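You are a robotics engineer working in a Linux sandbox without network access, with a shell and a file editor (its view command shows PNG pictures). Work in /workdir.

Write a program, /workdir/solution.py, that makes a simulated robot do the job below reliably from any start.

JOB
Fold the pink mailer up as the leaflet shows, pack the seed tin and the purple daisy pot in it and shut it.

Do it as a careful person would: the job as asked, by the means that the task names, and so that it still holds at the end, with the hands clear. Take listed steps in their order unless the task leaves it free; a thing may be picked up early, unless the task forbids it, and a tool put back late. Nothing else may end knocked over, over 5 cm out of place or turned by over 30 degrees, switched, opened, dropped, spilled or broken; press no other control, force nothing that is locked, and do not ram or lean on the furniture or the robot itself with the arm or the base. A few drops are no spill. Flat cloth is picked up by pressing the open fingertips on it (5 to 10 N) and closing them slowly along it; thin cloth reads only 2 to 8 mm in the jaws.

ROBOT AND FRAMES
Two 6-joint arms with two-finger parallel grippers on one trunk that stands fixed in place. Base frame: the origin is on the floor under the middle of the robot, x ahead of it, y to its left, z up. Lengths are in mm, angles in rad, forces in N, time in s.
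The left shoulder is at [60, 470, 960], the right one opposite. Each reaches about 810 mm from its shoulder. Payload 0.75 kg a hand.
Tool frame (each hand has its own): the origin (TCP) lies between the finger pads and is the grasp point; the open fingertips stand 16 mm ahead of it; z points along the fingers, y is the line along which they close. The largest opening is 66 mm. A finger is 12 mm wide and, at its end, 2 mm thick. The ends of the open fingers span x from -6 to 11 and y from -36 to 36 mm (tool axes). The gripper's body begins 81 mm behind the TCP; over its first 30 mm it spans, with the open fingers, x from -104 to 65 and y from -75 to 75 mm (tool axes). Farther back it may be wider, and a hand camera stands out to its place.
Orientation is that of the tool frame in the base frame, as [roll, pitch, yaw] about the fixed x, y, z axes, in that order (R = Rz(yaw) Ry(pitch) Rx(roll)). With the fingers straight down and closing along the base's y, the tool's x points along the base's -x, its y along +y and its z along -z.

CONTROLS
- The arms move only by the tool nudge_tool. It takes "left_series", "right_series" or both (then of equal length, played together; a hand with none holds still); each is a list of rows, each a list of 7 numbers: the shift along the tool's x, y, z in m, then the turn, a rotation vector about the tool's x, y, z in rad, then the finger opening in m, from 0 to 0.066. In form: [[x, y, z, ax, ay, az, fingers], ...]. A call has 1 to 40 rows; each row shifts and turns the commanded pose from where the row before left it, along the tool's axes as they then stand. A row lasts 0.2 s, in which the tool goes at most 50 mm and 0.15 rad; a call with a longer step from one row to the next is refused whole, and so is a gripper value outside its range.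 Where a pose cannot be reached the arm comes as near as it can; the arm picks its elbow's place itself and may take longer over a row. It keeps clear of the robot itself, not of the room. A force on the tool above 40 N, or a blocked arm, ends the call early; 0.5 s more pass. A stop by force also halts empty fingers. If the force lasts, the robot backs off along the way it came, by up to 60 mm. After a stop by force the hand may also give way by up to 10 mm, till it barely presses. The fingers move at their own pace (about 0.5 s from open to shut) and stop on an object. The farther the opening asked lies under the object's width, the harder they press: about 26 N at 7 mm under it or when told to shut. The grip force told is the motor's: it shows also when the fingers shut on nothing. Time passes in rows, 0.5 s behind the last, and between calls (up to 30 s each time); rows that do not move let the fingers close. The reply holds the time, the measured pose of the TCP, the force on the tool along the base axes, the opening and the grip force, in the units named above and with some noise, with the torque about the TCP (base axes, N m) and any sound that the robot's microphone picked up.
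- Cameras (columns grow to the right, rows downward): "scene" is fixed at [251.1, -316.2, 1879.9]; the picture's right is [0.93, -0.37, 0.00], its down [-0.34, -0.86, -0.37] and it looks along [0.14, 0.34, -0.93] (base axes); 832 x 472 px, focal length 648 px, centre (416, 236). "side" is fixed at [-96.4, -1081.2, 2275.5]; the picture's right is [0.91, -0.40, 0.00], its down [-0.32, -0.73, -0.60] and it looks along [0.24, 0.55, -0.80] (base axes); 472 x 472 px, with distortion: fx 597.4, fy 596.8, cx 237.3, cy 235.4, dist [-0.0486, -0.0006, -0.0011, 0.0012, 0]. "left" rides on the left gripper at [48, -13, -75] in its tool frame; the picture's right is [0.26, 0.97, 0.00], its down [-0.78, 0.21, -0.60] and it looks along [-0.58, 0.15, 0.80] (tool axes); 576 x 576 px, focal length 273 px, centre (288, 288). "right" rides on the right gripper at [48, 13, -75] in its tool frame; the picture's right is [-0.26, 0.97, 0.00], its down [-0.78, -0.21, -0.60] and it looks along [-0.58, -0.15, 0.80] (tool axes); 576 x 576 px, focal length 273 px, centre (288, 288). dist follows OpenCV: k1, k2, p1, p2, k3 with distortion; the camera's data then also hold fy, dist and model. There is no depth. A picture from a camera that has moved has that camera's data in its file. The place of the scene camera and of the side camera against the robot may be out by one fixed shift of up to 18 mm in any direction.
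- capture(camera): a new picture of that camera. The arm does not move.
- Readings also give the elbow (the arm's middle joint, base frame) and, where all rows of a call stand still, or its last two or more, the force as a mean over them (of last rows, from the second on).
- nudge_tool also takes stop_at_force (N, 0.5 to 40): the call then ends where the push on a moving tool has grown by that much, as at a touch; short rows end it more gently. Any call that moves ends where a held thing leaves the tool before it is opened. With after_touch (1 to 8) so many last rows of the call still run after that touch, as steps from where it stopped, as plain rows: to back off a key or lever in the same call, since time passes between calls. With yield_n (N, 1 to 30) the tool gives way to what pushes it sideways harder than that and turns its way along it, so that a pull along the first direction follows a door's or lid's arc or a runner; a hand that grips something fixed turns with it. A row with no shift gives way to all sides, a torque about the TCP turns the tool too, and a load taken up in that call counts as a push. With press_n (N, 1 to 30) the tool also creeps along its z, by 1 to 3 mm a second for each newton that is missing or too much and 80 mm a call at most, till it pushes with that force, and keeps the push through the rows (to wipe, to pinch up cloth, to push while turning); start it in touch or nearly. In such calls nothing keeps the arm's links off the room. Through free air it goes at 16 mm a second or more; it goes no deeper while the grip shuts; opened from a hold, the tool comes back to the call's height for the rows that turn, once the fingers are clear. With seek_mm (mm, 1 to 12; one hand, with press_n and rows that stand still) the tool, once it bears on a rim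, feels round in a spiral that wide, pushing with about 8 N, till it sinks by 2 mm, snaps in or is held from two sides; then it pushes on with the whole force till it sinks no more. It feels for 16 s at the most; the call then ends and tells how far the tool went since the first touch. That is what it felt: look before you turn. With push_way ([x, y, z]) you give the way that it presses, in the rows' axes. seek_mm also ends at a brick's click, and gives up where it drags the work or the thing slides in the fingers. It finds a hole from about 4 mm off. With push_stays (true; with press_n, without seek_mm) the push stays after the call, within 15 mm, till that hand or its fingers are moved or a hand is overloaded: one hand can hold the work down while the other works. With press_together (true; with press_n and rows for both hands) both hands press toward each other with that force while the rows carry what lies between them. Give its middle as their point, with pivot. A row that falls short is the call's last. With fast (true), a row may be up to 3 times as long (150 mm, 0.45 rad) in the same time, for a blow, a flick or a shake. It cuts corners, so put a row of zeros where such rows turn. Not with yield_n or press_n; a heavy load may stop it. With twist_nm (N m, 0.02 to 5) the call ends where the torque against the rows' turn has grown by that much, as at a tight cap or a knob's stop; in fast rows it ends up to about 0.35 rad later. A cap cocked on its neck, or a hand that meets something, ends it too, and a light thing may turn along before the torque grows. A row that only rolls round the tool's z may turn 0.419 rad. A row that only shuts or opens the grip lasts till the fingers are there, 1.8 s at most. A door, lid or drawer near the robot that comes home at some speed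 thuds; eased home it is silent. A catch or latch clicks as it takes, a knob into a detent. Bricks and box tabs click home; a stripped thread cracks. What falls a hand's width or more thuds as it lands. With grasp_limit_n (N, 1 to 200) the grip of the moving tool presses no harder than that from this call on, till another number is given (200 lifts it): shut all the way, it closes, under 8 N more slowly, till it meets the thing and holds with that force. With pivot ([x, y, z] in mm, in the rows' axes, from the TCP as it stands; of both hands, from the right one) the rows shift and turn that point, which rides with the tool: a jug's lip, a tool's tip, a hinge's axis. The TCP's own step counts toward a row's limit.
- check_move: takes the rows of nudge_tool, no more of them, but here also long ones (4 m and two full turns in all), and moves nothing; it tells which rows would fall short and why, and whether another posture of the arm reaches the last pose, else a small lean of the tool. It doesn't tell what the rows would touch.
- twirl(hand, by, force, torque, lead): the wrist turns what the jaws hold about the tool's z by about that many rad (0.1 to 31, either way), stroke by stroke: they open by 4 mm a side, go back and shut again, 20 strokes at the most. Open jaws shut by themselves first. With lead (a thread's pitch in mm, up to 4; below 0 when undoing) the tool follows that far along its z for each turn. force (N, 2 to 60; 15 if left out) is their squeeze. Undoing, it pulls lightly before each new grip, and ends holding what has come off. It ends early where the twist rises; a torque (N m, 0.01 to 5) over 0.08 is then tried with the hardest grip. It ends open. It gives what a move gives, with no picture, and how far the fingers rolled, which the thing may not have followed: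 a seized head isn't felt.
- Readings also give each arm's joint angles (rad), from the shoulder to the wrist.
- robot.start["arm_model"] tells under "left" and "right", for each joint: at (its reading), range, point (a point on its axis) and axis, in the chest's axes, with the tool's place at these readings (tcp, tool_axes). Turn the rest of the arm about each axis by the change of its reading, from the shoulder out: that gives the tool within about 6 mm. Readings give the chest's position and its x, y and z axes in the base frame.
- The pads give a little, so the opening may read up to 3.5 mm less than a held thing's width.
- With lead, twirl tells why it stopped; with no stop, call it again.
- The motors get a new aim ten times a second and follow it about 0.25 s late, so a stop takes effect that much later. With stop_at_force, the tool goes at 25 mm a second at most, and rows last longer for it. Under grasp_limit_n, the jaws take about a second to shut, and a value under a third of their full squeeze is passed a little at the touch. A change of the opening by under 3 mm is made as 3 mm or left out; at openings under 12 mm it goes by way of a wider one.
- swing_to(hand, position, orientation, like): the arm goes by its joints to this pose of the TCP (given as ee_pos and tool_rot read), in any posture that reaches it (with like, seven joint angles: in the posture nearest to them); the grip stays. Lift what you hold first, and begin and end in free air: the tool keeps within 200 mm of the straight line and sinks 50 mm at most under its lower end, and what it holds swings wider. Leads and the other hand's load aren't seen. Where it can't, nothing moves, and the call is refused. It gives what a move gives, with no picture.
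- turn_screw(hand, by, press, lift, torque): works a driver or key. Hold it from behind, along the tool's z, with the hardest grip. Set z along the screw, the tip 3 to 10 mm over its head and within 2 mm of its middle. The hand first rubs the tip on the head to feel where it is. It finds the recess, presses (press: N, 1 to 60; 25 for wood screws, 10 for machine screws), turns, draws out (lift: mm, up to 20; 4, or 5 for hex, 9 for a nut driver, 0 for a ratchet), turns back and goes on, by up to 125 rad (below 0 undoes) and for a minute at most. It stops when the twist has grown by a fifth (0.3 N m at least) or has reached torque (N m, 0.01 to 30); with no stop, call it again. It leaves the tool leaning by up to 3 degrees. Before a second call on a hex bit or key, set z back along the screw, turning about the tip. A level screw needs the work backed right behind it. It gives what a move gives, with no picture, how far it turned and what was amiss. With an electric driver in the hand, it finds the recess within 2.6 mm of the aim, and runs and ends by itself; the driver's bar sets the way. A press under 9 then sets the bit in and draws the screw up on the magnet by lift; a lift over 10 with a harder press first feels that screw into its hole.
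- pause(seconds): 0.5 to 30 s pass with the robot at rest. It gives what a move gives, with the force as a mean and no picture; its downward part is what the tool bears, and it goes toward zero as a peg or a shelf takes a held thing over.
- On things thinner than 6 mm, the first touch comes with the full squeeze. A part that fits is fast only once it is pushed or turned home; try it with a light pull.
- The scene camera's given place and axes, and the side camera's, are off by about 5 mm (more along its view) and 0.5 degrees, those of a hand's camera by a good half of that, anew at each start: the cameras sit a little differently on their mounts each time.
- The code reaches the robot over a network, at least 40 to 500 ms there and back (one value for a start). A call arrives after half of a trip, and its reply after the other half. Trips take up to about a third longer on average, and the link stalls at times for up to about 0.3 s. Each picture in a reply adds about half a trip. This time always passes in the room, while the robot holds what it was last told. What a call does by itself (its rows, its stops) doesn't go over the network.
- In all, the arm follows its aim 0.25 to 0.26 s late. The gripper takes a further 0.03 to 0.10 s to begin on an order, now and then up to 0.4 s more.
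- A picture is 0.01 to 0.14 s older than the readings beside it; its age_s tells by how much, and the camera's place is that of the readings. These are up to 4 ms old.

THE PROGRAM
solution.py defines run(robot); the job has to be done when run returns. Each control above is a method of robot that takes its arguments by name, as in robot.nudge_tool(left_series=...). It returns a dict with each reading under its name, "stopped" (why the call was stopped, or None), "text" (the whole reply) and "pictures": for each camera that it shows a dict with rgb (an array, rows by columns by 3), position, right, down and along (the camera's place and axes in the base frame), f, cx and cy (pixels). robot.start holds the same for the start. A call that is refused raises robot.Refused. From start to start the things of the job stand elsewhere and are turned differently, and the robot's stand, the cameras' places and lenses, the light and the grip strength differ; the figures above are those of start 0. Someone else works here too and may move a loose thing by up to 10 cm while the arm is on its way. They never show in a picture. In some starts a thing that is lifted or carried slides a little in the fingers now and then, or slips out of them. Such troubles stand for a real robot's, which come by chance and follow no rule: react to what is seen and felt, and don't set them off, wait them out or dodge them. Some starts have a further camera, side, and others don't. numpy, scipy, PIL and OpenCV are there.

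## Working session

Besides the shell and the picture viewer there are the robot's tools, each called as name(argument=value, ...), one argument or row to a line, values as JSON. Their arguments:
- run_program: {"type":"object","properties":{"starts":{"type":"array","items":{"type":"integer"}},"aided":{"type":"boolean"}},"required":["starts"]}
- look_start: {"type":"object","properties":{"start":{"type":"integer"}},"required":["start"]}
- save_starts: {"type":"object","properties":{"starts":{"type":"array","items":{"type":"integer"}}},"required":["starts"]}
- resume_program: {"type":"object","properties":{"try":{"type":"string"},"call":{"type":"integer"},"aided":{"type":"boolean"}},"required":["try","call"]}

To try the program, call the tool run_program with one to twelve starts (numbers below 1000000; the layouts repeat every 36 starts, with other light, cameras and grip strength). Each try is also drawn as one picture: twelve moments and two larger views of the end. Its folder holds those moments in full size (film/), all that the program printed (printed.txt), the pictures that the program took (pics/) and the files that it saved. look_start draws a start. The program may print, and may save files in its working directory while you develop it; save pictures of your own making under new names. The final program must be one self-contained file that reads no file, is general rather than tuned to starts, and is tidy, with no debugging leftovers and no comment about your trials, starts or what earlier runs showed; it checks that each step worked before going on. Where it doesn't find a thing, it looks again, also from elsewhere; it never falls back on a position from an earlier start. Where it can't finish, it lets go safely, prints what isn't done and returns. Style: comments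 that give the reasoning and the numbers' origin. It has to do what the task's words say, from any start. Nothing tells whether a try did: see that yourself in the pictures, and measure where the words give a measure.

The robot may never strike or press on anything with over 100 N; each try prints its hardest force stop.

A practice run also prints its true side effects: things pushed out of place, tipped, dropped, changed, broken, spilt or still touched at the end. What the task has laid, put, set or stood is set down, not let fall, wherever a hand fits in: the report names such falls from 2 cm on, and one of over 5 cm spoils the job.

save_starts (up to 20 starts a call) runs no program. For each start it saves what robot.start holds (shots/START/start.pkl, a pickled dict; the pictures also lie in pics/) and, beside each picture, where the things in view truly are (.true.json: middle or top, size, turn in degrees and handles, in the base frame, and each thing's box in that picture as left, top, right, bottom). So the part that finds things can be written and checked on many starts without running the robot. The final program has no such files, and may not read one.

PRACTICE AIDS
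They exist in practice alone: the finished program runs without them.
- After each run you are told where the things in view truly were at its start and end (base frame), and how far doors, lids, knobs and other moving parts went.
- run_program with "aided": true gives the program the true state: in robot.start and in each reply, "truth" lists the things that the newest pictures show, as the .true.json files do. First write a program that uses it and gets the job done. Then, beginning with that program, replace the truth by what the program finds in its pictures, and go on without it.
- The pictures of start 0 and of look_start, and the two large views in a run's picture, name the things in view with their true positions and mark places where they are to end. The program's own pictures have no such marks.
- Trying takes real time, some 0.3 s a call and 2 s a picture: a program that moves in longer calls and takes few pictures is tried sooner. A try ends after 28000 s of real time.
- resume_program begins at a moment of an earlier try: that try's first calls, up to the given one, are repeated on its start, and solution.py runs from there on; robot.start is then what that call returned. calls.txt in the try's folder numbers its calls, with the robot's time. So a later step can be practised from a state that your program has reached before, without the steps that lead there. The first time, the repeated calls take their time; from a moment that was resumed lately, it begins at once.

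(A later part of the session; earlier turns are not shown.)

```bash
cd /workdir; sed -n 285,545p src/5_job.py
```

```text
                break
        point = self.on_table(self.things[name]) + low * UP
        self.move({RIGHT: Goal(point + (height - low + 8) * UP)}, free=True)
        self.settle(RIGHT)
        self.move({RIGHT: Goal(point)}, step=8)
        self.move({RIGHT: Goal(width=20)}, rest=5, grasp_limit_n=12)
        self.check_held(name)
        return then(point, axes)

    def check_held(self, name):
        if not -7 < self.arms.arm[RIGHT].opening - THINGS[name][0] < 3:
            raise Trouble(f'the {name} is not in the jaws')

    def set_down(self, name, point, way_off):
        """Lowers the held thing till it stands, and lets go."""
        self.check_held(name)
        self.settle(RIGHT)
        self.move({RIGHT: Goal(point + 7 * UP)}, step=12)
        self.move({RIGHT: Goal(point - 4 * UP)}, step=3)
        self.check_held(name)
        self.move({RIGHT: Goal(width=self.arms.arm[RIGHT].opening + 8)}, rest=3, grasp_limit_n=200)
        self.move({RIGHT: Goal(point + way_off)}, step=12)

    def park(self, name):
        """Moves a thing to a free spot beyond the right side wall."""
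        self.things[name] = self.eyes.find_thing(name, self.things[name], [])
        other = self.things[TIN if name == POT else POT]
        # The pot is taken at a flatter dip, so it can stand farther out than the tin.
        wish = (555, -260) if name == TIN else (645, -280)
        room = self.eyes.room(self.things.values())
        beside = np.roll(room, -15, axis=1)         # the hand is wide, and the leaflet stands to the left
        cost = (np.linalg.norm(MAP - wish, axis=2) + 5 * np.maximum(0, 45 - room) + 4 * np.maximum(0, 35 - beside)
                + np.maximum(0, 90 - np.linalg.norm(MAP - other, axis=2)) ** 2 / 3 + 1000 * self.in_the_way(MAP)
                + 3000 * ((self.spare_reach(name, MAP) < 15) | (room < 28)))
        spot = MAP[np.unravel_index(cost.argmin(), cost.shape)]
        end = self.on_table(spot) + THINGS[name][2] * UP
        lift = (48 if np.linalg.norm(self.things[name] - other) + np.linalg.norm(spot - other) < np.linalg.norm(spot - self.things[name]) + 110 else 18) * UP
        dip = THINGS[name][3] - 14 * (self.spare_reach(name, self.things[name]) < 0)
        # The camera housing is turned away from the platform or from the leaflet, whichever is nearer.
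        roll = 0 if self.things[name][0] < 380 else 180
        home = pointing(8 - self.eyes.state()[2], dip, roll)
        way = self.pick(name, dip, roll, lambda point, axes: [Goal(point + lift), Goal(end + lift, home), Goal(end)])
        self.move({RIGHT: way[:-1]}, free=True)
        self.set_down(name, end, 65 * UP)
        self.things[name] = self.eyes.find_thing(name, spot, [RIGHT])

    def put_in_place(self, strictness):
        """The hands only reach all round the mailer within about 8 mm, 14 mm and 3.5 degrees of its place."""
        for _ in range(3):
            if self.place is None or (strictness * abs(self.eyes.state()[:3] - (*self.place, 0)) < self.leeway * vec(8, 14, 3.5)).all():
                return
            if all(self.angles[hand + ' outer'] < 10 or self.side_stands(hand) for hand in SIDE):
                self.slide()
            else:
                self.hold_front(RIGHT, True)

    def flat_spot(self, hand):
        """Where and how the fingertips press on the flat card: on side wall, ear or wing, whichever first keeps
        the hand off the platform. At a dip under 55 degrees the pads would not touch, and the fingers' shells have no grip."""
        spots = [sided(hand, u, v, 5) for u, v in ([(30, 125), (85, 105), (178, 100)] if self.angles['back'] < 15 else [(-10, 138)])]
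        return (next((spot for spot in spots if (self.arms.origin + self.arms.axes @ spot)[0] > 320), spots[-1]),
                self.arms.axes.T @ sided_axes(hand, -82, 55))

    def slide(self):
        """Drags the mailer to its place and squares it, by the fingertips of both hands pressed on it far apart."""
        self.let_go()
        arms, state, ways = self.arms, self.eyes.state()[:3], {}
        for hand in SIDE:
            spot, *how = on_ridge(hand, -5, 14, 30) if self.side_stands(hand) else (*self.flat_spot(hand), 14, HEEL, 0)
            self.bear_down(hand, 'slide', spot, *how)
            path = [self.on_table((x, y)) + arms.axes.T @ yawed(np.radians(heading)) @ spot
                    for x, y, heading in np.linspace(state, (*self.place, 0), 6)]
            # The table holds back with about half of the press, and the soft joints would trail by that.
            drags = [6 * step / max(np.linalg.norm(step), 2) - 14 * UP for step in np.diff(path, axis=0)]
            ways[hand] = [Goal(push=drags[0]), *[Goal(point, push=drag) for point, drag in zip(path[1:], drags)]]
        self.move(ways, step=8)
        for _ in range(3):
            if max(np.linalg.norm(arms.miss(hand)[:2]) for hand in SIDE) > 3:
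                self.move({hand: Goal(push=arms.exerted(hand) * (1, 1, 0) - 14 * UP) for hand in SIDE})
        self.move({hand: Goal((*arms.tip(hand)[:2], arms.aimed_tip(hand)[2]), push=-14 * UP) for hand in SIDE})
        for hand in SIDE:
            self.release(hand)
        arms.reframe(vec(*self.place, TABLE), np.eye(3))
        self.look(moved=25)

    # ------------------------------------------------------------ front and back wall

    def prise(self, hand, crease, out, length, angle):
        """Lifts a flap off the table. A fingertip slides along the table into its cut edge and
        presses on it toward the crease; the pad's friction then carries the edge up its arc."""
        depth = min(15, length * sin(max(angle, 0)))
        axes = pointing(np.degrees(np.arctan2(-out[1], -out[0])), 80, -90)

        def edge(a, force):
            along = cos(a) * out + sin(a) * UP
            return Goal(crease + length * along + depth * axes[:, 2], push=-force * along)

        arc = [edge(angle + a, 8 if depth < 8 else 5) for a in (3, 6, 12, 18, 26, 34, 42, 50, 58, 66, 74) if angle + a < 78]
        start = edge(angle, 0).point
        self.travel(hand, Goal(start + 9 * out + 45 * UP, axes, pad_tip(1), OPEN), [Goal(start), *arc])
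        self.move({hand: Goal(start + 9 * out + 6 * UP)}, free=True)
        self.settle(hand)
        if start[2] < 2:
            self.move({hand: [Goal(start + 6 * out), Goal(push=-10 * UP)]}, step=3)
            start[2] = self.arms.tip(hand)[2]
            self.move({hand: [Goal(start + 6 * out, push=-6 * UP), Goal(start, push=-11 * out - 6 * UP)]}, step=3)
        else:
            self.move({hand: [Goal(start + 6 * out), edge(angle, 4)]}, step=3)
        self.move({hand: [*arc, Goal(push=(0, 0, 0)), Goal(arc[-1].point + 47 * out - 8 * UP)]})

    def prise_wing(self):
        """The left lid wing, bent up a little, is the handle by which the back wall is raised."""
        self.press(RIGHT, 'lid', vec(170, -52, 5), pointing(70, 46), 16, HEEL)
        self.prise(LEFT, vec(182, 72, 0), vec(0, 1, 0), 56.5, self.angles['left wing'])
        self.angles['left wing'] = 30
        self.look('left wing')

    def raise_back(self):
        """Lid and back wall go up together. The wing unbends on the way, which keeps the arm in reach."""
        self.press(RIGHT, 'flat floor', vec(4, -50, 5), pointing(76, 38), 18, HEEL, 24)

        def at(back, wing=None):
            return wing_grip(LEFT, back, np.interp(back, [30, 90], [0, -3]),
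                             np.interp(back, [0, 90], [38, 10]) if wing is None else wing, 15, (178, 110))

        first = at(self.angles['back'], max(self.angles['left wing'], 38 - self.angles['back']))
        first.width = 40
        way = [at(a) for a in [*range(int(self.angles['back']) + 5, 98, 4), 90, 80, 70, 60, 50, 42]]
        self.grip(LEFT, 'lid wing', first, way)
        self.move({LEFT: way})
        self.back_off(LEFT, 55, 34)
        self.release(RIGHT)
        self.angles.update({'back': 40, 'left wing': 24})
        self.look('back', 'left wing')

    def bend_front(self):
        """No finger gets under the flat front wall. So it is held down while the rest of the
        mailer is swung up about its crease, by the lid wing."""
        self.press(RIGHT, 'front wall', vec(-85, -30, 5), pointing(66, 41), 16, HEEL, 22, (-18, -50, 60))
        now, crease = self.angles['back'], vec(-54, 0, CARD / 2)

        def at(a):
            goal, swing = wing_grip(LEFT, np.interp(a, [0, 30], [now, 46]), 0, 15, 25, (182, 110)), turn((0, -np.radians(a), 0))
            return Goal(crease + swing @ (goal.point - crease), swing @ goal.axes, PAD)

        way = [at(a) for a in (*range(7, 64, 7), 54, 44, 34, 24, 16, 8, 0)]
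        self.grip(LEFT, 'lid wing', wing_grip(LEFT, now, self.angles['lid'], self.angles['left wing'], 25, (182, 110), 44), way)
        self.move({LEFT: way[:-4]})
        self.release(RIGHT)
        self.move({LEFT: way[-4:]})
        self.back_off(LEFT, 55, 34)
        self.angles['front'] = 27
        self.look('front', 'back', 'left wing', moved=15)

    def overfold_back(self):
        """A crease springs back to about six tenths of how far it was bent, so the wall has to go
        to some 145 degrees to stay upright. The left hand takes it as far as the platform
        lets it; then a finger of the right hand presses it on down."""
        self.hold_side(RIGHT)

        def at(back, down=0):
            return wing_grip(LEFT, back, np.interp(back, [44, 90, 160], [0, -7, -10]),
                             np.interp(back, [44, 90, 130], [25, 10, -3]), 32, (185, 110), down=down)

        def finger(back, down=0, off=4):
            return Goal(on_panel('back', {'back': back}, 110, -55, -off), pointing(119, 45, -60), TIP, 0, -down * UP)

        now = self.angles['back']
        first = wing_grip(LEFT, now, self.angles['lid'], self.angles['left wing'], 32, (185, 110), 44)
        way = [at(a, np.interp(a, [44, 70, 128], [0, 4, 6])) for a in np.linspace(now, 130, 18)[1:]]
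        self.grip(LEFT, 'lid wing', first, [*way, at(150)])
        self.move({LEFT: way})
        self.angles.update({'back': 128, 'lid': -4, 'left wing': -3})
        self.release(RIGHT)
        self.travel(RIGHT, finger(128, off=35), [finger(128), finger(165)])
        self.move({RIGHT: finger(128, 3)}, step=6)
        self.move({LEFT: [at(136, 5), at(143, 3), at(150, 2)], RIGHT: [finger(138, 6), finger(146, 8), finger(154, 10)]}, step=6)
        self.back_off(LEFT, 55, 30)
        self.move({RIGHT: finger(162, 16)}, step=6, rest=2)
        self.move({RIGHT: [finger(a, (a - 100) / 10) for a in range(160, 99, -10)] + [finger(88), Goal(finger(88).point + (22, -25, 15))]})
        self.angles.update({'back': 83, 'lid': 0, 'left wing': 8})
        self.look('back', 'lid', 'left wing', moved=20)

    def overfold_front(self):
        """A finger under the raised edge stands the wall up and presses it on over the floor.
        It works near the holding hand, so that the push does not turn the mailer."""
        self.hold_side(RIGHT)
        now = self.angles['front']
        depth = min(15, 64.2 * sin(now) - 2)

        def at(a, force=0, off=1.4):
            width, axes = np.interp(a, [90, 120, 150], [66, 40, 28]), pointing(0, np.interp(a, [90, 150], [80, 66]), -90)
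            if a < 80:
                point = on_panel('front', {'front': a}, -118.2, -62, -off) + depth * axes[:, 2]
            else:
                point = on_panel('front', {'front': a}, -118.2 + depth, -62, -off)
            return Goal(point, axes, pad_tip(1, width), width, force * (vec(cos(a), 0, -sin(a)) if a < 90 else -UP))

        first = at(now, 2)
        self.travel(LEFT, Goal(first.point + (-12, 0, 50), first.axes, first.tip, OPEN), [first, at(150)])
        self.move({LEFT: Goal(first.point + (-12, 0, 0))}, free=True)
        self.settle(LEFT)
        self.move({LEFT: [first] + [at(a, 4) for a in np.arange(now + 4, 61, 7)]}, step=5)
        self.move({LEFT: [at(a, force) for a, force in ((70, 3), (79, 2)) if a > now] + [at(a, (a - 90) / 9) for a in range(90, 141, 10)]})
        self.move({LEFT: at(156, 12)}, step=5, rest=2)
        self.move({LEFT: [at(a, (a - 90) / 9) for a in range(140, 89, -10)] + [at(79, 0, 8), Goal((-80, -62, 95))]})
        self.angles['front'] = 74
        self.look('front')

    # ------------------------------------------------------------ ears and side walls

    def squeeze(self, hand, flap, along, reach):
        """Folds a flap that is already well bent flat onto its panel, so that it stays at a right
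        angle. One finger swings it round while the other waits behind the panel; then the jaws
        shut on both layers. Returns whether they did: two layers read 4 to 7 mm."""
        Q, t = panel_poses({**self.angles, flap: 0})[flap]
        crease, inside, axis = Q @ vec(along, PANELS[flap][1][1], 0) + t, Q[:, 2], Q @ vec(*PANELS[flap][2], 0)
        out = np.cross(inside, axis)
        fingers = -cos(26) * out - sin(26) * np.sign(axis[2]) * axis
        pad = 1 if axes_of(fingers, inside)[2, 0] < 0 else -1
        axes = axes_of(fingers, pad * inside)

        def at(a, force=0, off=2.4):
            onward = cos(a) * inside - sin(a) * out
            point = crease + reach * (cos(a) * out + sin(a) * inside) - off * onward
            width = (point - crease) @ inside + np.interp(a, [110, 135], [10, 2.5]) if a >= 90 else reach + 11
            return Goal(point, axes, pad_tip(pad, width), width, force * onward)

        now = min(self.angles[flap], 85)
        first = at(now, off=14)
        way = [at(a, force) for a, force in (*zip(np.linspace(now, 90, 4), (0, 1, 1.5, 1.5)), (105, 1.5), (120, 1), (132, 0), (144, 0), (154, 0))]
        self.travel(hand, Goal(first.point - 35 * fingers, axes, first.tip, first.width), way)
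        self.move({hand: first}, free=True)
        self.settle(hand)
        self.move({hand: way})
        self.move({hand: Goal(width=0, tip=TIP)}, rest=3)
        caught = 3.2 < self.arms.arm[hand].opening < 12
        self.move({hand: [at(a) for a in (150, 135, 120, 100, 90)] + [at(90, off=25)]})
        self.back_off(hand, 35)
        self.angles[flap] = 96
        if caught:
            self.done.add(flap)

    def fold_ear(self, hand, wall):
        """The shut fingertips sweep the ear inward, close to the floor where the wall gives least."""
        self.hold_floor(OTHER[hand])
        ear, end = f'{hand} {wall} ear', 1 if wall == 'back' else -1

        def at(a, off=4):
            point = on_panel(ear, {**self.angles, ear: a}, 66 * end, 122 * SIDE[hand], -off)
            return Goal(np.maximum(point, (-np.inf, -np.inf, 12)), sided_axes(hand, -90 - end * np.interp(a, [0, 110], [16, -5]), 40), TIP, 0)

        now = self.angles[ear]
        if now < 45:
            first, way = at(now, 22), [at(a) for a in (10, 25, 45, 70, 95, 120) if a > now]
            self.travel(hand, Goal(first.point + sided(hand, 0, 25, 15), first.axes, TIP, 0), way)
            self.move({hand: first}, free=True)
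            self.settle(hand)
            self.move({hand: way}, step=6)
            self.move({hand: [at(100), at(80), at(60), at(45), at(45, 14)]})
            self.back_off(hand, 40)
```

```bash
cd /workdir; cat src/4_see.py
```

```text
# ---------------------------------------------------------------- seeing

NAMES = list(PANELS)
CREASES = NAMES[1:]
TABLE_COLOUR = vec(118, 140, 163)
CAMERA_ON_HAND = vec(48, -13, -75)
RIM_STEP = 4.0
# The angles at which each kind of crease can come to rest, and how a side wall's three
# creases do so together: flat, lifted, sprung open after its fold, and latched.
SWING = {'front': (0, 103), 'back': (0, 103), 'lid': (-24, 97), 'tuck': (-6, 115), 'outer': (0, 91),
         'ear': (-36, 121), 'wing': (-12, 115)}
SIDE_WALL_SHAPES = ((0, 0, 0), (27, 10, 9), (46, 15, 10), (46, 45, 66), (90, 85, 94))


def rim_points():
    """Points along the rim of every panel, the outward direction there, and the panel."""
    rows = []
    for i, name in enumerate(NAMES):
        a = np.array(PANELS[name][3], float)
        b = np.roll(a, -1, 0)
        way = np.sign((a[:, 0] * b[:, 1] - a[:, 1] * b[:, 0]).sum())
        for p, q in zip(a, b):
            count, d = max(1, int(np.linalg.norm(q - p) / RIM_STEP)), unit(q - p)
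            rows += [(*(p + (q - p) * (k + 0.5) / count), 0, way * d[1], -way * d[0], 0, i) for k in range(count)]
    rows = np.array(rows)
    return rows[:, :3], rows[:, 3:6], rows[:, 6].astype(int)


def panel_map():
    """Which panel lies at each half millimetre of the flat blank."""
    labels = np.full((1280, 1280), -1, np.int16)
    for i, name in enumerate(NAMES):
        cv2.fillPoly(labels, [np.round(np.array(PANELS[name][3]) * 16 + 5116).astype(np.int32)], i, shift=3)
    return labels


def hangs_on(name, crease):
    return name == crease or (name is not None and hangs_on(PANELS[name][0], crease))


RIM, RIM_OUT, RIM_PANEL = rim_points()
CORNERS = np.array([(*corner, face * CARD / 2) for name in NAMES for face in (1, -1) for corner in PANELS[name][3]])
CORNER_PANEL = np.array([i for i, name in enumerate(NAMES) for _ in 2 * PANELS[name][3]])
PANEL_MAP = panel_map()
RIM_IS_CUT = PANEL_MAP[tuple((2 * (RIM + RIM_OUT)[:, 1::-1] + 640).astype(int).T)] < 0
HANGS_ON = np.array([[hangs_on(name, crease) for crease in CREASES] for name in NAMES])


class Shape:
    """The mailer in the base frame. Its state is x, y, heading and the creases' angles, in mm and degrees."""

    def __init__(self, state):
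        self.state = state
        self.origin, self.axes = vec(*state[:2], TABLE), yawed(np.radians(state[2]))
        poses = panel_poses(dict(zip(CREASES, state[3:])))
        self.turns = self.axes @ np.array([poses[name][0] for name in NAMES])
        self.shifts = np.array([poses[name][1] for name in NAMES]) @ self.axes.T + self.origin

    def place(self, points, panels):
        return np.einsum('nij,nj->ni', self.turns[panels], points) + self.shifts[panels]

    def hit(self, place, rays):
        """The panel that each ray from this place meets first, or -1."""
        start = np.einsum('pji,pj->pi', self.turns, place - self.shifts).astype(np.float32)[:, :, None]
        way = self.turns.transpose(0, 2, 1).astype(np.float32) @ rays.T.astype(np.float32)
        far = -start[:, 2] / (way[:, 2] + 1e-9)
        cell = np.clip(2 * (start[:, :2] + far[:, None] * way[:, :2]) + 640, 0, 1279).astype(np.int32)
        far[(far < 0) | (PANEL_MAP[cell[:, 1], cell[:, 0]] != np.arange(len(NAMES))[:, None])] = np.inf
        return np.where(far.min(0) < np.inf, far.argmin(0), -1)

    def rates(self, points, panels):
        """How points on these panels move with each number of the state."""
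        pivots = np.array([self.turns[i] @ vec(*PANELS[name][1], 0) + self.shifts[i] for i, name in enumerate(NAMES) if i])
        axes = np.array([self.turns[i] @ vec(*PANELS[name][2], 0) for i, name in enumerate(NAMES) if i])
        folds = np.cross(axes, points[:, None] - pivots) * HANGS_ON[panels][:, :, None]
        turns = np.concatenate([np.cross(UP, points - self.origin)[:, None], folds], 1)
        return np.concatenate([np.tile(np.eye(3)[:2], (len(points), 1, 1)), np.radians(turns)], 1)


def sample(image, pixels):
    pixels = pixels.astype(np.float32)
    return cv2.remap(image, pixels[..., 0], pixels[..., 1], cv2.INTER_LINEAR, borderValue=0)


class View:
    """A picture, with its camera's pose and how far that may be out (rad, mm)."""

    def __init__(self, picture, axes, place, slack):
        self.axes, self.place, self.slack = axes, place, slack
        self.f, self.centre = picture['f'], vec(picture['cx'], picture['cy']) - 0.5
        rgb = cv2.GaussianBlur(np.asarray(picture['rgb'], np.float32), (0, 0), 0.7)
        r, g, b = rgb.transpose(2, 0, 1)
        # The card's red exceeds its green by a quarter in full light and by nearly half in shade; glare bleaches it.
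        least = np.minimum(r * np.interp(r, [30, 170, 230], [0.3, 0.14, 0.08]), 0.5 * (255 - g)) + 3
        self.card = ((r - g > least) & (g > 0.33 * r) & (r > 25) & (g - b < 0.25 * (r - g))).astype(np.float32)
        self.pink = (r + b) / 2 - g
        bluish = rgb[(b > r + 15) & (g > 70)]
        self.rgb = rgb * (TABLE_COLOUR / np.median(bluish, 0) if len(bluish) > 2000 else np.ones(3)).astype(np.float32)
        r, g, b = self.rgb.transpose(2, 0, 1)
        self.table = ((b - r > 0.07 * b + 2) & (g > r) & (g > 40)).astype(np.float32)
        # The room is brown and green. Grey may be a hand in front of the mailer, so it tells nothing.
        self.evidence = self.card - np.maximum(self.table, (g - b > 0.13 * g + 2) & (g > 30)) * (1 - self.card)
        self.shade = np.log(g + 15)

    def project(self, points):
        seen = (points - self.place) @ self.axes
        return self.centre + self.f * seen[..., :2] / np.maximum(seen[..., 2:], 1)

    def rays(self, pixels):
        return np.c_[(pixels - self.centre) / self.f, np.ones(len(pixels))] @ self.axes.T

    def within(self, points, pixels):
        return ((points - self.place) @ self.axes[:, 2] > 30) & (pixels > 3).all(-1) & (pixels < vec(*self.card.shape[::-1]) - 4).all(-1)

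    def silhouette(self, shape):
        mask = np.zeros(self.card.shape, np.uint8)
        pixels = np.round(self.project(shape.place(CORNERS, CORNER_PANEL)) * 8).clip(-1e5, 1e5).astype(np.int32)
        for outline in np.split(pixels, np.flatnonzero(np.diff(CORNERS[:, 2])) + 1):
            cv2.fillPoly(mask, [outline], 1, shift=3)
        return mask

    def cover(self, shape):
        """The card that this shape would cover, less the background, in pixels."""
        mask = self.silhouette(shape)
        return cv2.mean(self.evidence, mask)[0] * cv2.countNonZero(mask)

    def misfit(self, shape):
        """The share of the shape that is seen as background, or as card that sticks out of it; and the share seen as card."""
        mask = self.silhouette(shape)
        core, around = cv2.erode(mask, np.ones((5, 5))) > 0, cv2.dilate(mask, np.ones((7, 7))) > 0
        patches = cv2.connectedComponents(self.card.astype(np.uint8))[1]
        rays = self.rays(np.argwhere(np.isin(patches, patches[core & (self.card > 0)]) & ~around)[:, ::-1])
        # The leaflet's drawings are pink too.
        stray = ((self.place[2] - TABLE) * rays[:, 0] < (self.place[0] - LEAFLET) * rays[:, 2]).sum()
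        return vec((self.evidence[core] < 0).sum() + stray, self.card[core].sum()) / (core.sum() + 1)

    def edges(self, shape, rims=slice(None)):
        """The rims of the panels' faces that this camera should see: their points, panels, pixels, outward
        directions and lengths in the picture, and the panel seen beyond each (-1 for none)."""
        panels = RIM_PANEL[rims]
        points, turns = shape.place(RIM[rims], panels), shape.turns[panels]
        out, face = np.einsum('nij,nj->ni', turns, RIM_OUT[rims]), turns[:, :, 2]
        middle = self.project(points)
        along = self.project(points + np.cross(face, out)) - middle
        length = np.linalg.norm(along, axis=1, keepdims=True) + 1e-9
        across = along[:, ::-1] * (1, -1) / length
        across *= np.sign(((self.project(points + out) - middle) * across).sum(1, keepdims=True))
        points = points + CARD / 2 * face * np.sign(((self.place - points) * face).sum(1, keepdims=True))
        pixels = self.project(points)
        # A crease that is turned toward the camera shows no sharp rim.
        sharp = RIM_IS_CUT[rims] | ((out * (self.place - points)).sum(1) < 40)
        shown = sharp & self.within(points, pixels) & (shape.hit(self.place, self.rays(middle - 1.2 * across)) == panels)
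        beyond = shape.hit(self.place, self.rays(middle[shown] + 3 * across[shown]))
        return points[shown], panels[shown], pixels[shown], across[shown], length[shown, 0], beyond

    def outline(self, shape, rims):
        """How well those of these rims that lie in front of other card fall on steps in brightness, in pixels."""
        _, panels, pixels, across, length, beyond = self.edges(shape, rims)
        inner = (beyond >= 0) & (np.linalg.norm(shape.turns[panels, :, 2] - shape.turns[beyond, :, 2], axis=1) > 0.4)
        if not inner.any():
            return 0
        line = pixels[inner, None] + across[inner, None] * vec(-3, -1.5, 1.5, 4.5)[:, None]
        shade, on_card = sample(self.shade, line), sample(self.card, line)[:, [0, 3]].min(1)
        return RIM_STEP * length[inner] @ (on_card * (np.minimum(abs(shade[:, 2] - shade[:, 1]) / 0.25, 1) - 0.3))

    def match(self, shape, reach):
        """Rim points that have a step from card to background within `reach` pixels, and where that is."""
        points, panels, pixels, across, _, beyond = self.edges(shape)
        if not len(points):
            return points, panels, pixels, across
        steps = np.arange(-reach - 3, reach + 4.6, 0.5)
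        line = pixels[:, None] + across[:, None] * steps[:, None]
        pink, evidence, steps = sample(self.pink, line), sample(self.evidence, line), steps[6:-9]
        fall = (pink[:, 4:-11] - pink[:, 8:-7]) * (evidence[:, :-15] > 0.5) * (evidence[:, 15:] < -0.5)
        best, rows = np.argmax(fall / (1 + (steps / reach) ** 2), 1), np.arange(len(fall))
        near = np.clip(best[:, None] + np.arange(-3, 4), 0, len(steps) - 1)
        weight = np.maximum(fall[rows[:, None], near], 0) ** 2 + 1e-6
        found = pixels + across * ((weight * steps[near]).sum(1) / weight.sum(1))[:, None]
        good = (beyond < 0) & (fall[rows, best] > 4)
        return points[good], panels[good], found[good], across[good]


def fit(views, state, spread, reaches):
    """Moves the mailer's state and the views' cameras till the rims lie on the pictures'
    edges. `spread` tells how far each number of the state may be out. Returns the new
    state and the number of rim points that then fit to within a pixel."""
    spread = np.concatenate([spread] + [np.repeat(view.slack, 3) for view in views])
    moved, size, state = np.zeros(len(spread)), len(state), state.copy()
    for reach in reaches:
        shape, rows, misses = Shape(state), [], []
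        for i, view in enumerate(views):
            points, panels, found, across = view.match(shape, reach)
            seen = (points - view.place) @ view.axes
            slope = view.f / seen[:, 2:] * np.c_[across, -(across * seen[:, :2]).sum(1) / seen[:, 2]] @ view.axes.T
            row = np.zeros((len(points), len(spread)))
            row[:, :size] = np.einsum('nkj,nj->nk', shape.rates(points, panels), slope)
            row[:, size + 6 * i:size + 6 * i + 6] = np.c_[np.cross(slope, points - view.place), -slope]
            rows.append(row * spread)
            misses.append(((view.project(points) - found) * across).sum(1))
        rows, misses, step = np.vstack(rows), np.concatenate(misses), np.zeros(len(spread))
        for scale in (reach / 2, reach / 4, reach / 6):
            weight = 1 / (1 + ((misses + rows @ step) / max(scale, 0.5)) ** 2) ** 2 / max(scale, 1)
            step = -np.linalg.solve(rows.T @ (rows * weight[:, None]) + np.eye(len(spread)), rows.T @ (weight * misses) + moved)
        moved += step
        change = step * spread
        state += change[:size]
        for view, own in zip(views, change[size:].reshape(-1, 6)):
            view.axes, view.place = turn(own[:3]) @ view.axes, view.place + own[3:]
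    return state, int((abs(misses + rows @ step) < 1).sum())


def climb(score, state, indices, step):
    """Pattern search in these numbers of the state, with steps halved down to 2 mm, or a degree."""
    best = score(state)
    while step >= 2:
        trials = [state + sign * step / (1 if i < 2 else 2.5) * np.eye(len(state))[i] for i in indices for sign in (1, -1)]
        scores = [score(trial) for trial in trials]
        if max(scores) > best:
            best, state = max(scores), trials[np.argmax(scores)]
        else:
            step /= 2
    return state


def measure(views, expected, unsure, moved, locked):
    """The state that best explains the views. The mailer's place and the unsure creases are
    searched for by the area that they cover; then all is fitted to the edges."""
    def cover(state):
        shape = Shape(state)
        return sum(view.cover(shape) for view in views)

    def score(state, i):
        shape, rims = Shape(state), HANGS_ON[RIM_PANEL, i - 3]
        # Of two states that look alike, the expected one wins.
        return sum(view.cover(shape) + 4 * view.outline(shape, rims) for view in views) - 1.5 * abs(state - expected)[3:].sum()

    def with_values(indices, values):
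        trial = state.copy()
        trial[indices] = values
        return trial

    state = expected.copy()
    indices = [3 + i for i, name in enumerate(CREASES) if name in unsure and name not in locked and name.split()[-1] in SWING]
    if moved > 40:
        shifts = np.mgrid[-120:121:30, -120:121:30, -30:31:15].reshape(3, -1).T
        state = max((with_values([0, 1, 2], expected[:3] + shift) for shift in shifts), key=cover)
    for sweep in range(3 if moved > 40 else 2 if indices else 1):
        state = climb(cover, state, (0, 1, 2), 4 if sweep or moved < 10 else 16)
        for i in indices:
            name, trials = CREASES[i - 3], [state]
            if name.endswith('outer'):
                trials += [with_values([i, i + 1, i + 2], shape) for shape in SIDE_WALL_SHAPES]
                state = max(trials, key=lambda trial: score(trial, i))
            if sweep < 1 + (moved > 40):
                trials = [state] + [with_values(i, angle) for angle in np.arange(*SWING[name.split()[-1]], 6.0)]
                state = max(trials, key=lambda trial: score(trial, i))
            state = climb(lambda trial: score(trial, i), state, [i], 8)
    spread = np.r_[5, 5, 2, [0.3 if name in locked else 5 if name in unsure else 2 for name in CREASES]]
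    return fit(views, state, spread, (8, 6, 4, 3, 2))[0]


CELL = 4.0
MAP = np.mgrid[60:900:CELL, -520:620:CELL].transpose(1, 2, 0)


def from_above(view, image, height=0.0):
    """What a view shows of a level plane over the table, cell by cell."""
    points = np.dstack([MAP, np.full(MAP.shape[:2], TABLE + height)])
    pixels = view.project(points)
    return sample(image, np.where(view.within(points, pixels)[..., None], pixels, -9))


def search(views, state):
    """Where on the table, at any heading, the flat blank's outline covers most card and
    least table. Returns that state and the share of the outline that was seen as card."""
    evidence = sum(from_above(view, view.card - view.table) for view in views).clip(-1, 1)
    best = (-np.inf, state)
    for heading in range(-180, 180, 3):
        stencil = np.zeros((151, 151), np.float32)
        for _, _, _, outline in PANELS.values():
            corners = np.array(outline) @ yawed(np.radians(heading))[:2, :2].T / CELL + 75
            cv2.fillPoly(stencil, [np.round(corners[:, ::-1] * 8).astype(np.int32)], 1, shift=3)
        score = cv2.filter2D(evidence, -1, stencil / stencil.sum(), borderType=cv2.BORDER_CONSTANT)
        if score.max() > best[0]:
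            best = (score.max(), np.r_[MAP[np.unravel_index(score.argmax(), score.shape)], heading, state[3:]])
    return best[1], best[0]


def find_disc(view, radius, height, hollow):
    """Both things show from above as a pale round rim: the pot round its terracotta inside, the tin as a
    full disc. Returns the best such place, and the share of its rim that is a step in brightness."""
    r, g, b = view.rgb.transpose(2, 0, 1)
    clay = (r - g > 0.25 * r + 2) & (g - b > 0.03 * r)
    filling = (clay if hollow else (g > 100) & (abs(r - g) < 0.1 * g) & (b - r < 0.1 * b)).astype(np.float32)
    ring = np.array([(cos(a), sin(a), 0) for a in range(0, 360, 10)])

    def steps(centres):
        pixels = [view.project(centres[:, None] + ring * (radius + d)) for d in (-1.8, 2.2)]
        inner, outer = (sample(view.shade, p) for p in pixels)
        return np.tanh((inner - outer) / 0.15).mean(1)

    # Flecks and glare on the table are pale too, so a dozen of the fullest places are tried.
    fullness = cv2.blur(from_above(view, filling, height), (7, 7)) * (abs(MAP - (460, -40)) < (280, 400)).all(2)
    peaks = np.argwhere((fullness >= cv2.dilate(fullness, np.ones((7, 7)))) & (fullness > 0.5))
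    best, tried = (None, 0), []
    for place in MAP[tuple(peaks[np.argsort(-fullness[tuple(peaks.T)])].T)]:
        if len(tried) < 12 and all(np.linalg.norm(place - other) > 14 for other in tried):
            tried.append(place)
            centres = vec(*place, TABLE + height) + np.mgrid[-14:15, -14:15, :1].reshape(3, -1).T
            share = steps(centres)
            if share.max() > best[1]:
                best = (centres[share > share.max() - 0.03, :2].mean(0), share.max())
    return best


def given_pose(picture):
    u, _, vt = np.linalg.svd(np.column_stack([picture['right'], picture['down'], picture['along']]))
    return u @ vt, np.array(picture['position'], float)


def camera_pose(tool, on_tool, mount):
    p, R = tool
    return R @ turn(mount[:3]) @ on_tool[0], p + R @ (on_tool[1] + mount[3:])


class Eyes:
    """The cameras, their calibration, and what they have shown of the mailer."""

    def __init__(self, robot, arms):
        self.robot, self.arms = robot, arms
        self.mount = {hand: np.zeros(6) for hand in SIDE}
        self.scene = None
        self.angles = dict.fromkeys(CREASES, 0.0)
        self.locked = set()             # creases that a latched side wall holds
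        self.sightings, self.touches = [], []

    def state(self):
        axes = self.arms.axes
        return vec(*self.arms.origin[:2], np.degrees(np.arctan2(axes[1, 0], axes[0, 0])), *self.angles.values())

    def believe(self, state):
        self.arms.reframe(vec(*state[:2], TABLE), yawed(np.radians(state[2])))
        self.angles.update(zip(CREASES, state[3:]))

    def shoot(self, camera):
        return self.robot.capture(camera=camera)['pictures'][camera]

    def on_tool(self, hand, picture):
        (axes, place), (p, R) = given_pose(picture), self.arms.arm[hand].measured
        return R.T @ axes, R.T @ (place - p)

    def view(self, camera):
        picture = self.shoot(camera)
        if camera == 'scene':
            return View(picture, *(self.scene or given_pose(picture)), (0.0003, 0.3))
        return View(picture, *camera_pose(self.arms.arm[camera].pose(), self.on_tool(camera, picture), self.mount[camera]), (0.004, 1.0))

    def look(self, hands, unsure, moved):
        """Measures the mailer. If it is not as expected, everything about it is searched for."""
        views = [self.view(camera) for camera in ('scene', *hands)]
        for doubts in ((unsure, moved), (CREASES, 100)):
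            state = measure(views, self.state(), *doubts, self.locked)
            wrong, seen = np.array([view.misfit(Shape(state)) for view in views]).T
            if wrong.max() < 0.08 and seen.max() > 0.3:
                return self.believe(state)
        raise Trouble('the mailer is not in sight, or not in any shape that it should have')

    def find_thing(self, name, hands):
        """Where a thing stands, by the first of these hands' cameras or else the scene's that shows it well; or None."""
        diameter, height = THINGS[name][:2]
        for camera in (*hands, 'scene'):
            place, share = find_disc(self.view(camera), diameter / 2, height, name == POT)
            if share > 0.62:
                return place

    def sight(self, hand):
        """Finds the hand's camera against the flat blank, for the calibration."""
        picture, arm, state = self.shoot(hand), self.arms.arm[hand], self.state()
        on_tool = self.on_tool(hand, picture)
        view = View(picture, *camera_pose(arm.pose(), on_tool, self.mount[hand]), (0.1, 25))
        count = fit([view], state, np.zeros(len(state)), (50, 40, 30, 20, 12, 8, 5, 3, 2, 2))[1]
        if count >= 100:
            self.sightings.append((hand, arm.q, on_tool, self.arms.from_base(view.place, view.axes), view))
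            self.calibrate()
        return count >= 100

    def calibrate(self):
        """The joints read some degrees off, and the shoulders and the hands' cameras sit some millimetres off,
        the same all through a start. These errors and the blank's place are what best explains all sightings and touches."""
        state = self.state()
        spread = np.r_[30, 30, 3, np.tile(np.r_[[0.02] * 3, [0.06] * 3, 4, 3, 1.5, 0.005, 0.005, [0.005] * 3, [2.5] * 3], 2)]

        def parts(change):
            return {hand: (own[:6], seat_of(hand, own[6:11]), own[11:]) for hand, own in zip(SIDE, change[3:].reshape(2, -1))}

        def misses(x):
            change, errors, out = x * spread, parts(x * spread), [x]
            origin, axes = vec(*(state[:2] + change[:2]), TABLE), yawed(np.radians(state[2] + change[2]))
            for hand, q, on_tool, (place, seen), _ in self.sightings:
                offset, seat, mount = errors[hand]
                tool = seated(hand, q + offset, seat)
                R, c = camera_pose(tool, on_tool, mount)
                error, ahead = axes @ seen @ R.T, 90 * tool[1][:, 2]
                out += [(origin + axes @ place + error @ ahead - c - ahead) / 0.7, turn_of(error) / 0.004]
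            for hand, q in self.touches:
                p, R = seated(hand, q + errors[hand][0], errors[hand][1])
                out.append([((p + R @ HEEL)[2] - TABLE - ON_CARD) / 0.4])
            return np.concatenate(out)

        change = least_squares(misses, np.zeros(len(spread)), loss='soft_l1', f_scale=2).x * spread
        for hand, (offset, seat, mount) in parts(change).items():
            self.arms.arm[hand].recalibrate(offset, seat)
            self.mount[hand] = mount
        state[:3] += change[:3]
        scene = self.scene and self.arms.from_base(*self.scene[::-1])
        self.believe(state)
        self.scene = scene and self.arms.to_base(*scene)[::-1]

    def find_blank(self):
        """The scene camera alone places the blank better than the hands' do before their calibration."""
        flat = np.zeros(3 + len(CREASES))
        for cameras in (['scene'], list(SIDE)):
            views = [self.view(camera) for camera in cameras]
            state, share = search(views, flat)
            if share > 0.55:
                self.believe(state)
                self.overview = views[0]
                return True
        return False

    def finish_survey(self):
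        """Sets the scene camera by the blank and maps where the table is bare."""
        if min(sum(sighting[0] == hand for sighting in self.sightings) for hand in SIDE) < 3:
            raise Trouble('the hands had too few good views of the blank')
        self.scene, state = None, self.state()
        scene = self.view('scene')
        scene.slack = (0.01, 12)
        before, after = (search([view], state)[0] for view in (self.overview, scene))
        if np.linalg.norm((after - before)[:3]) > 9:
            raise Trouble('the blank has been moved')
        fit([scene], state, 0 * state, (20, 14, 10, 6, 4, 3, 2, 2))
        self.scene = (scene.axes, scene.place)
        self.overview.axes, self.overview.place = self.scene
        views = [scene]
        for _, _, _, (place, axes), view in self.sightings:
            view.place, view.axes = self.arms.to_base(place, axes)
            views.append(view)
        votes = sum(from_above(view, 2 * view.table + np.minimum(view.evidence, 0)) for view in views)
        self.bare = (votes > 0.5) | (from_above(scene, scene.silhouette(Shape(state)).astype(np.float32)) > 0)

    def room(self, things):
        """For each cell, how far it is to the table's edge or to anything but the mailer and these things."""
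        for place in things:
            self.bare |= np.linalg.norm(MAP - place, axis=2) < 32
        solid = cv2.morphologyEx(self.bare.astype(np.uint8), cv2.MORPH_OPEN, np.ones((3, 3)))
        return CELL * cv2.distanceTransform(cv2.morphologyEx(solid, cv2.MORPH_CLOSE, np.ones((5, 5))), cv2.DIST_L2, 5)
```

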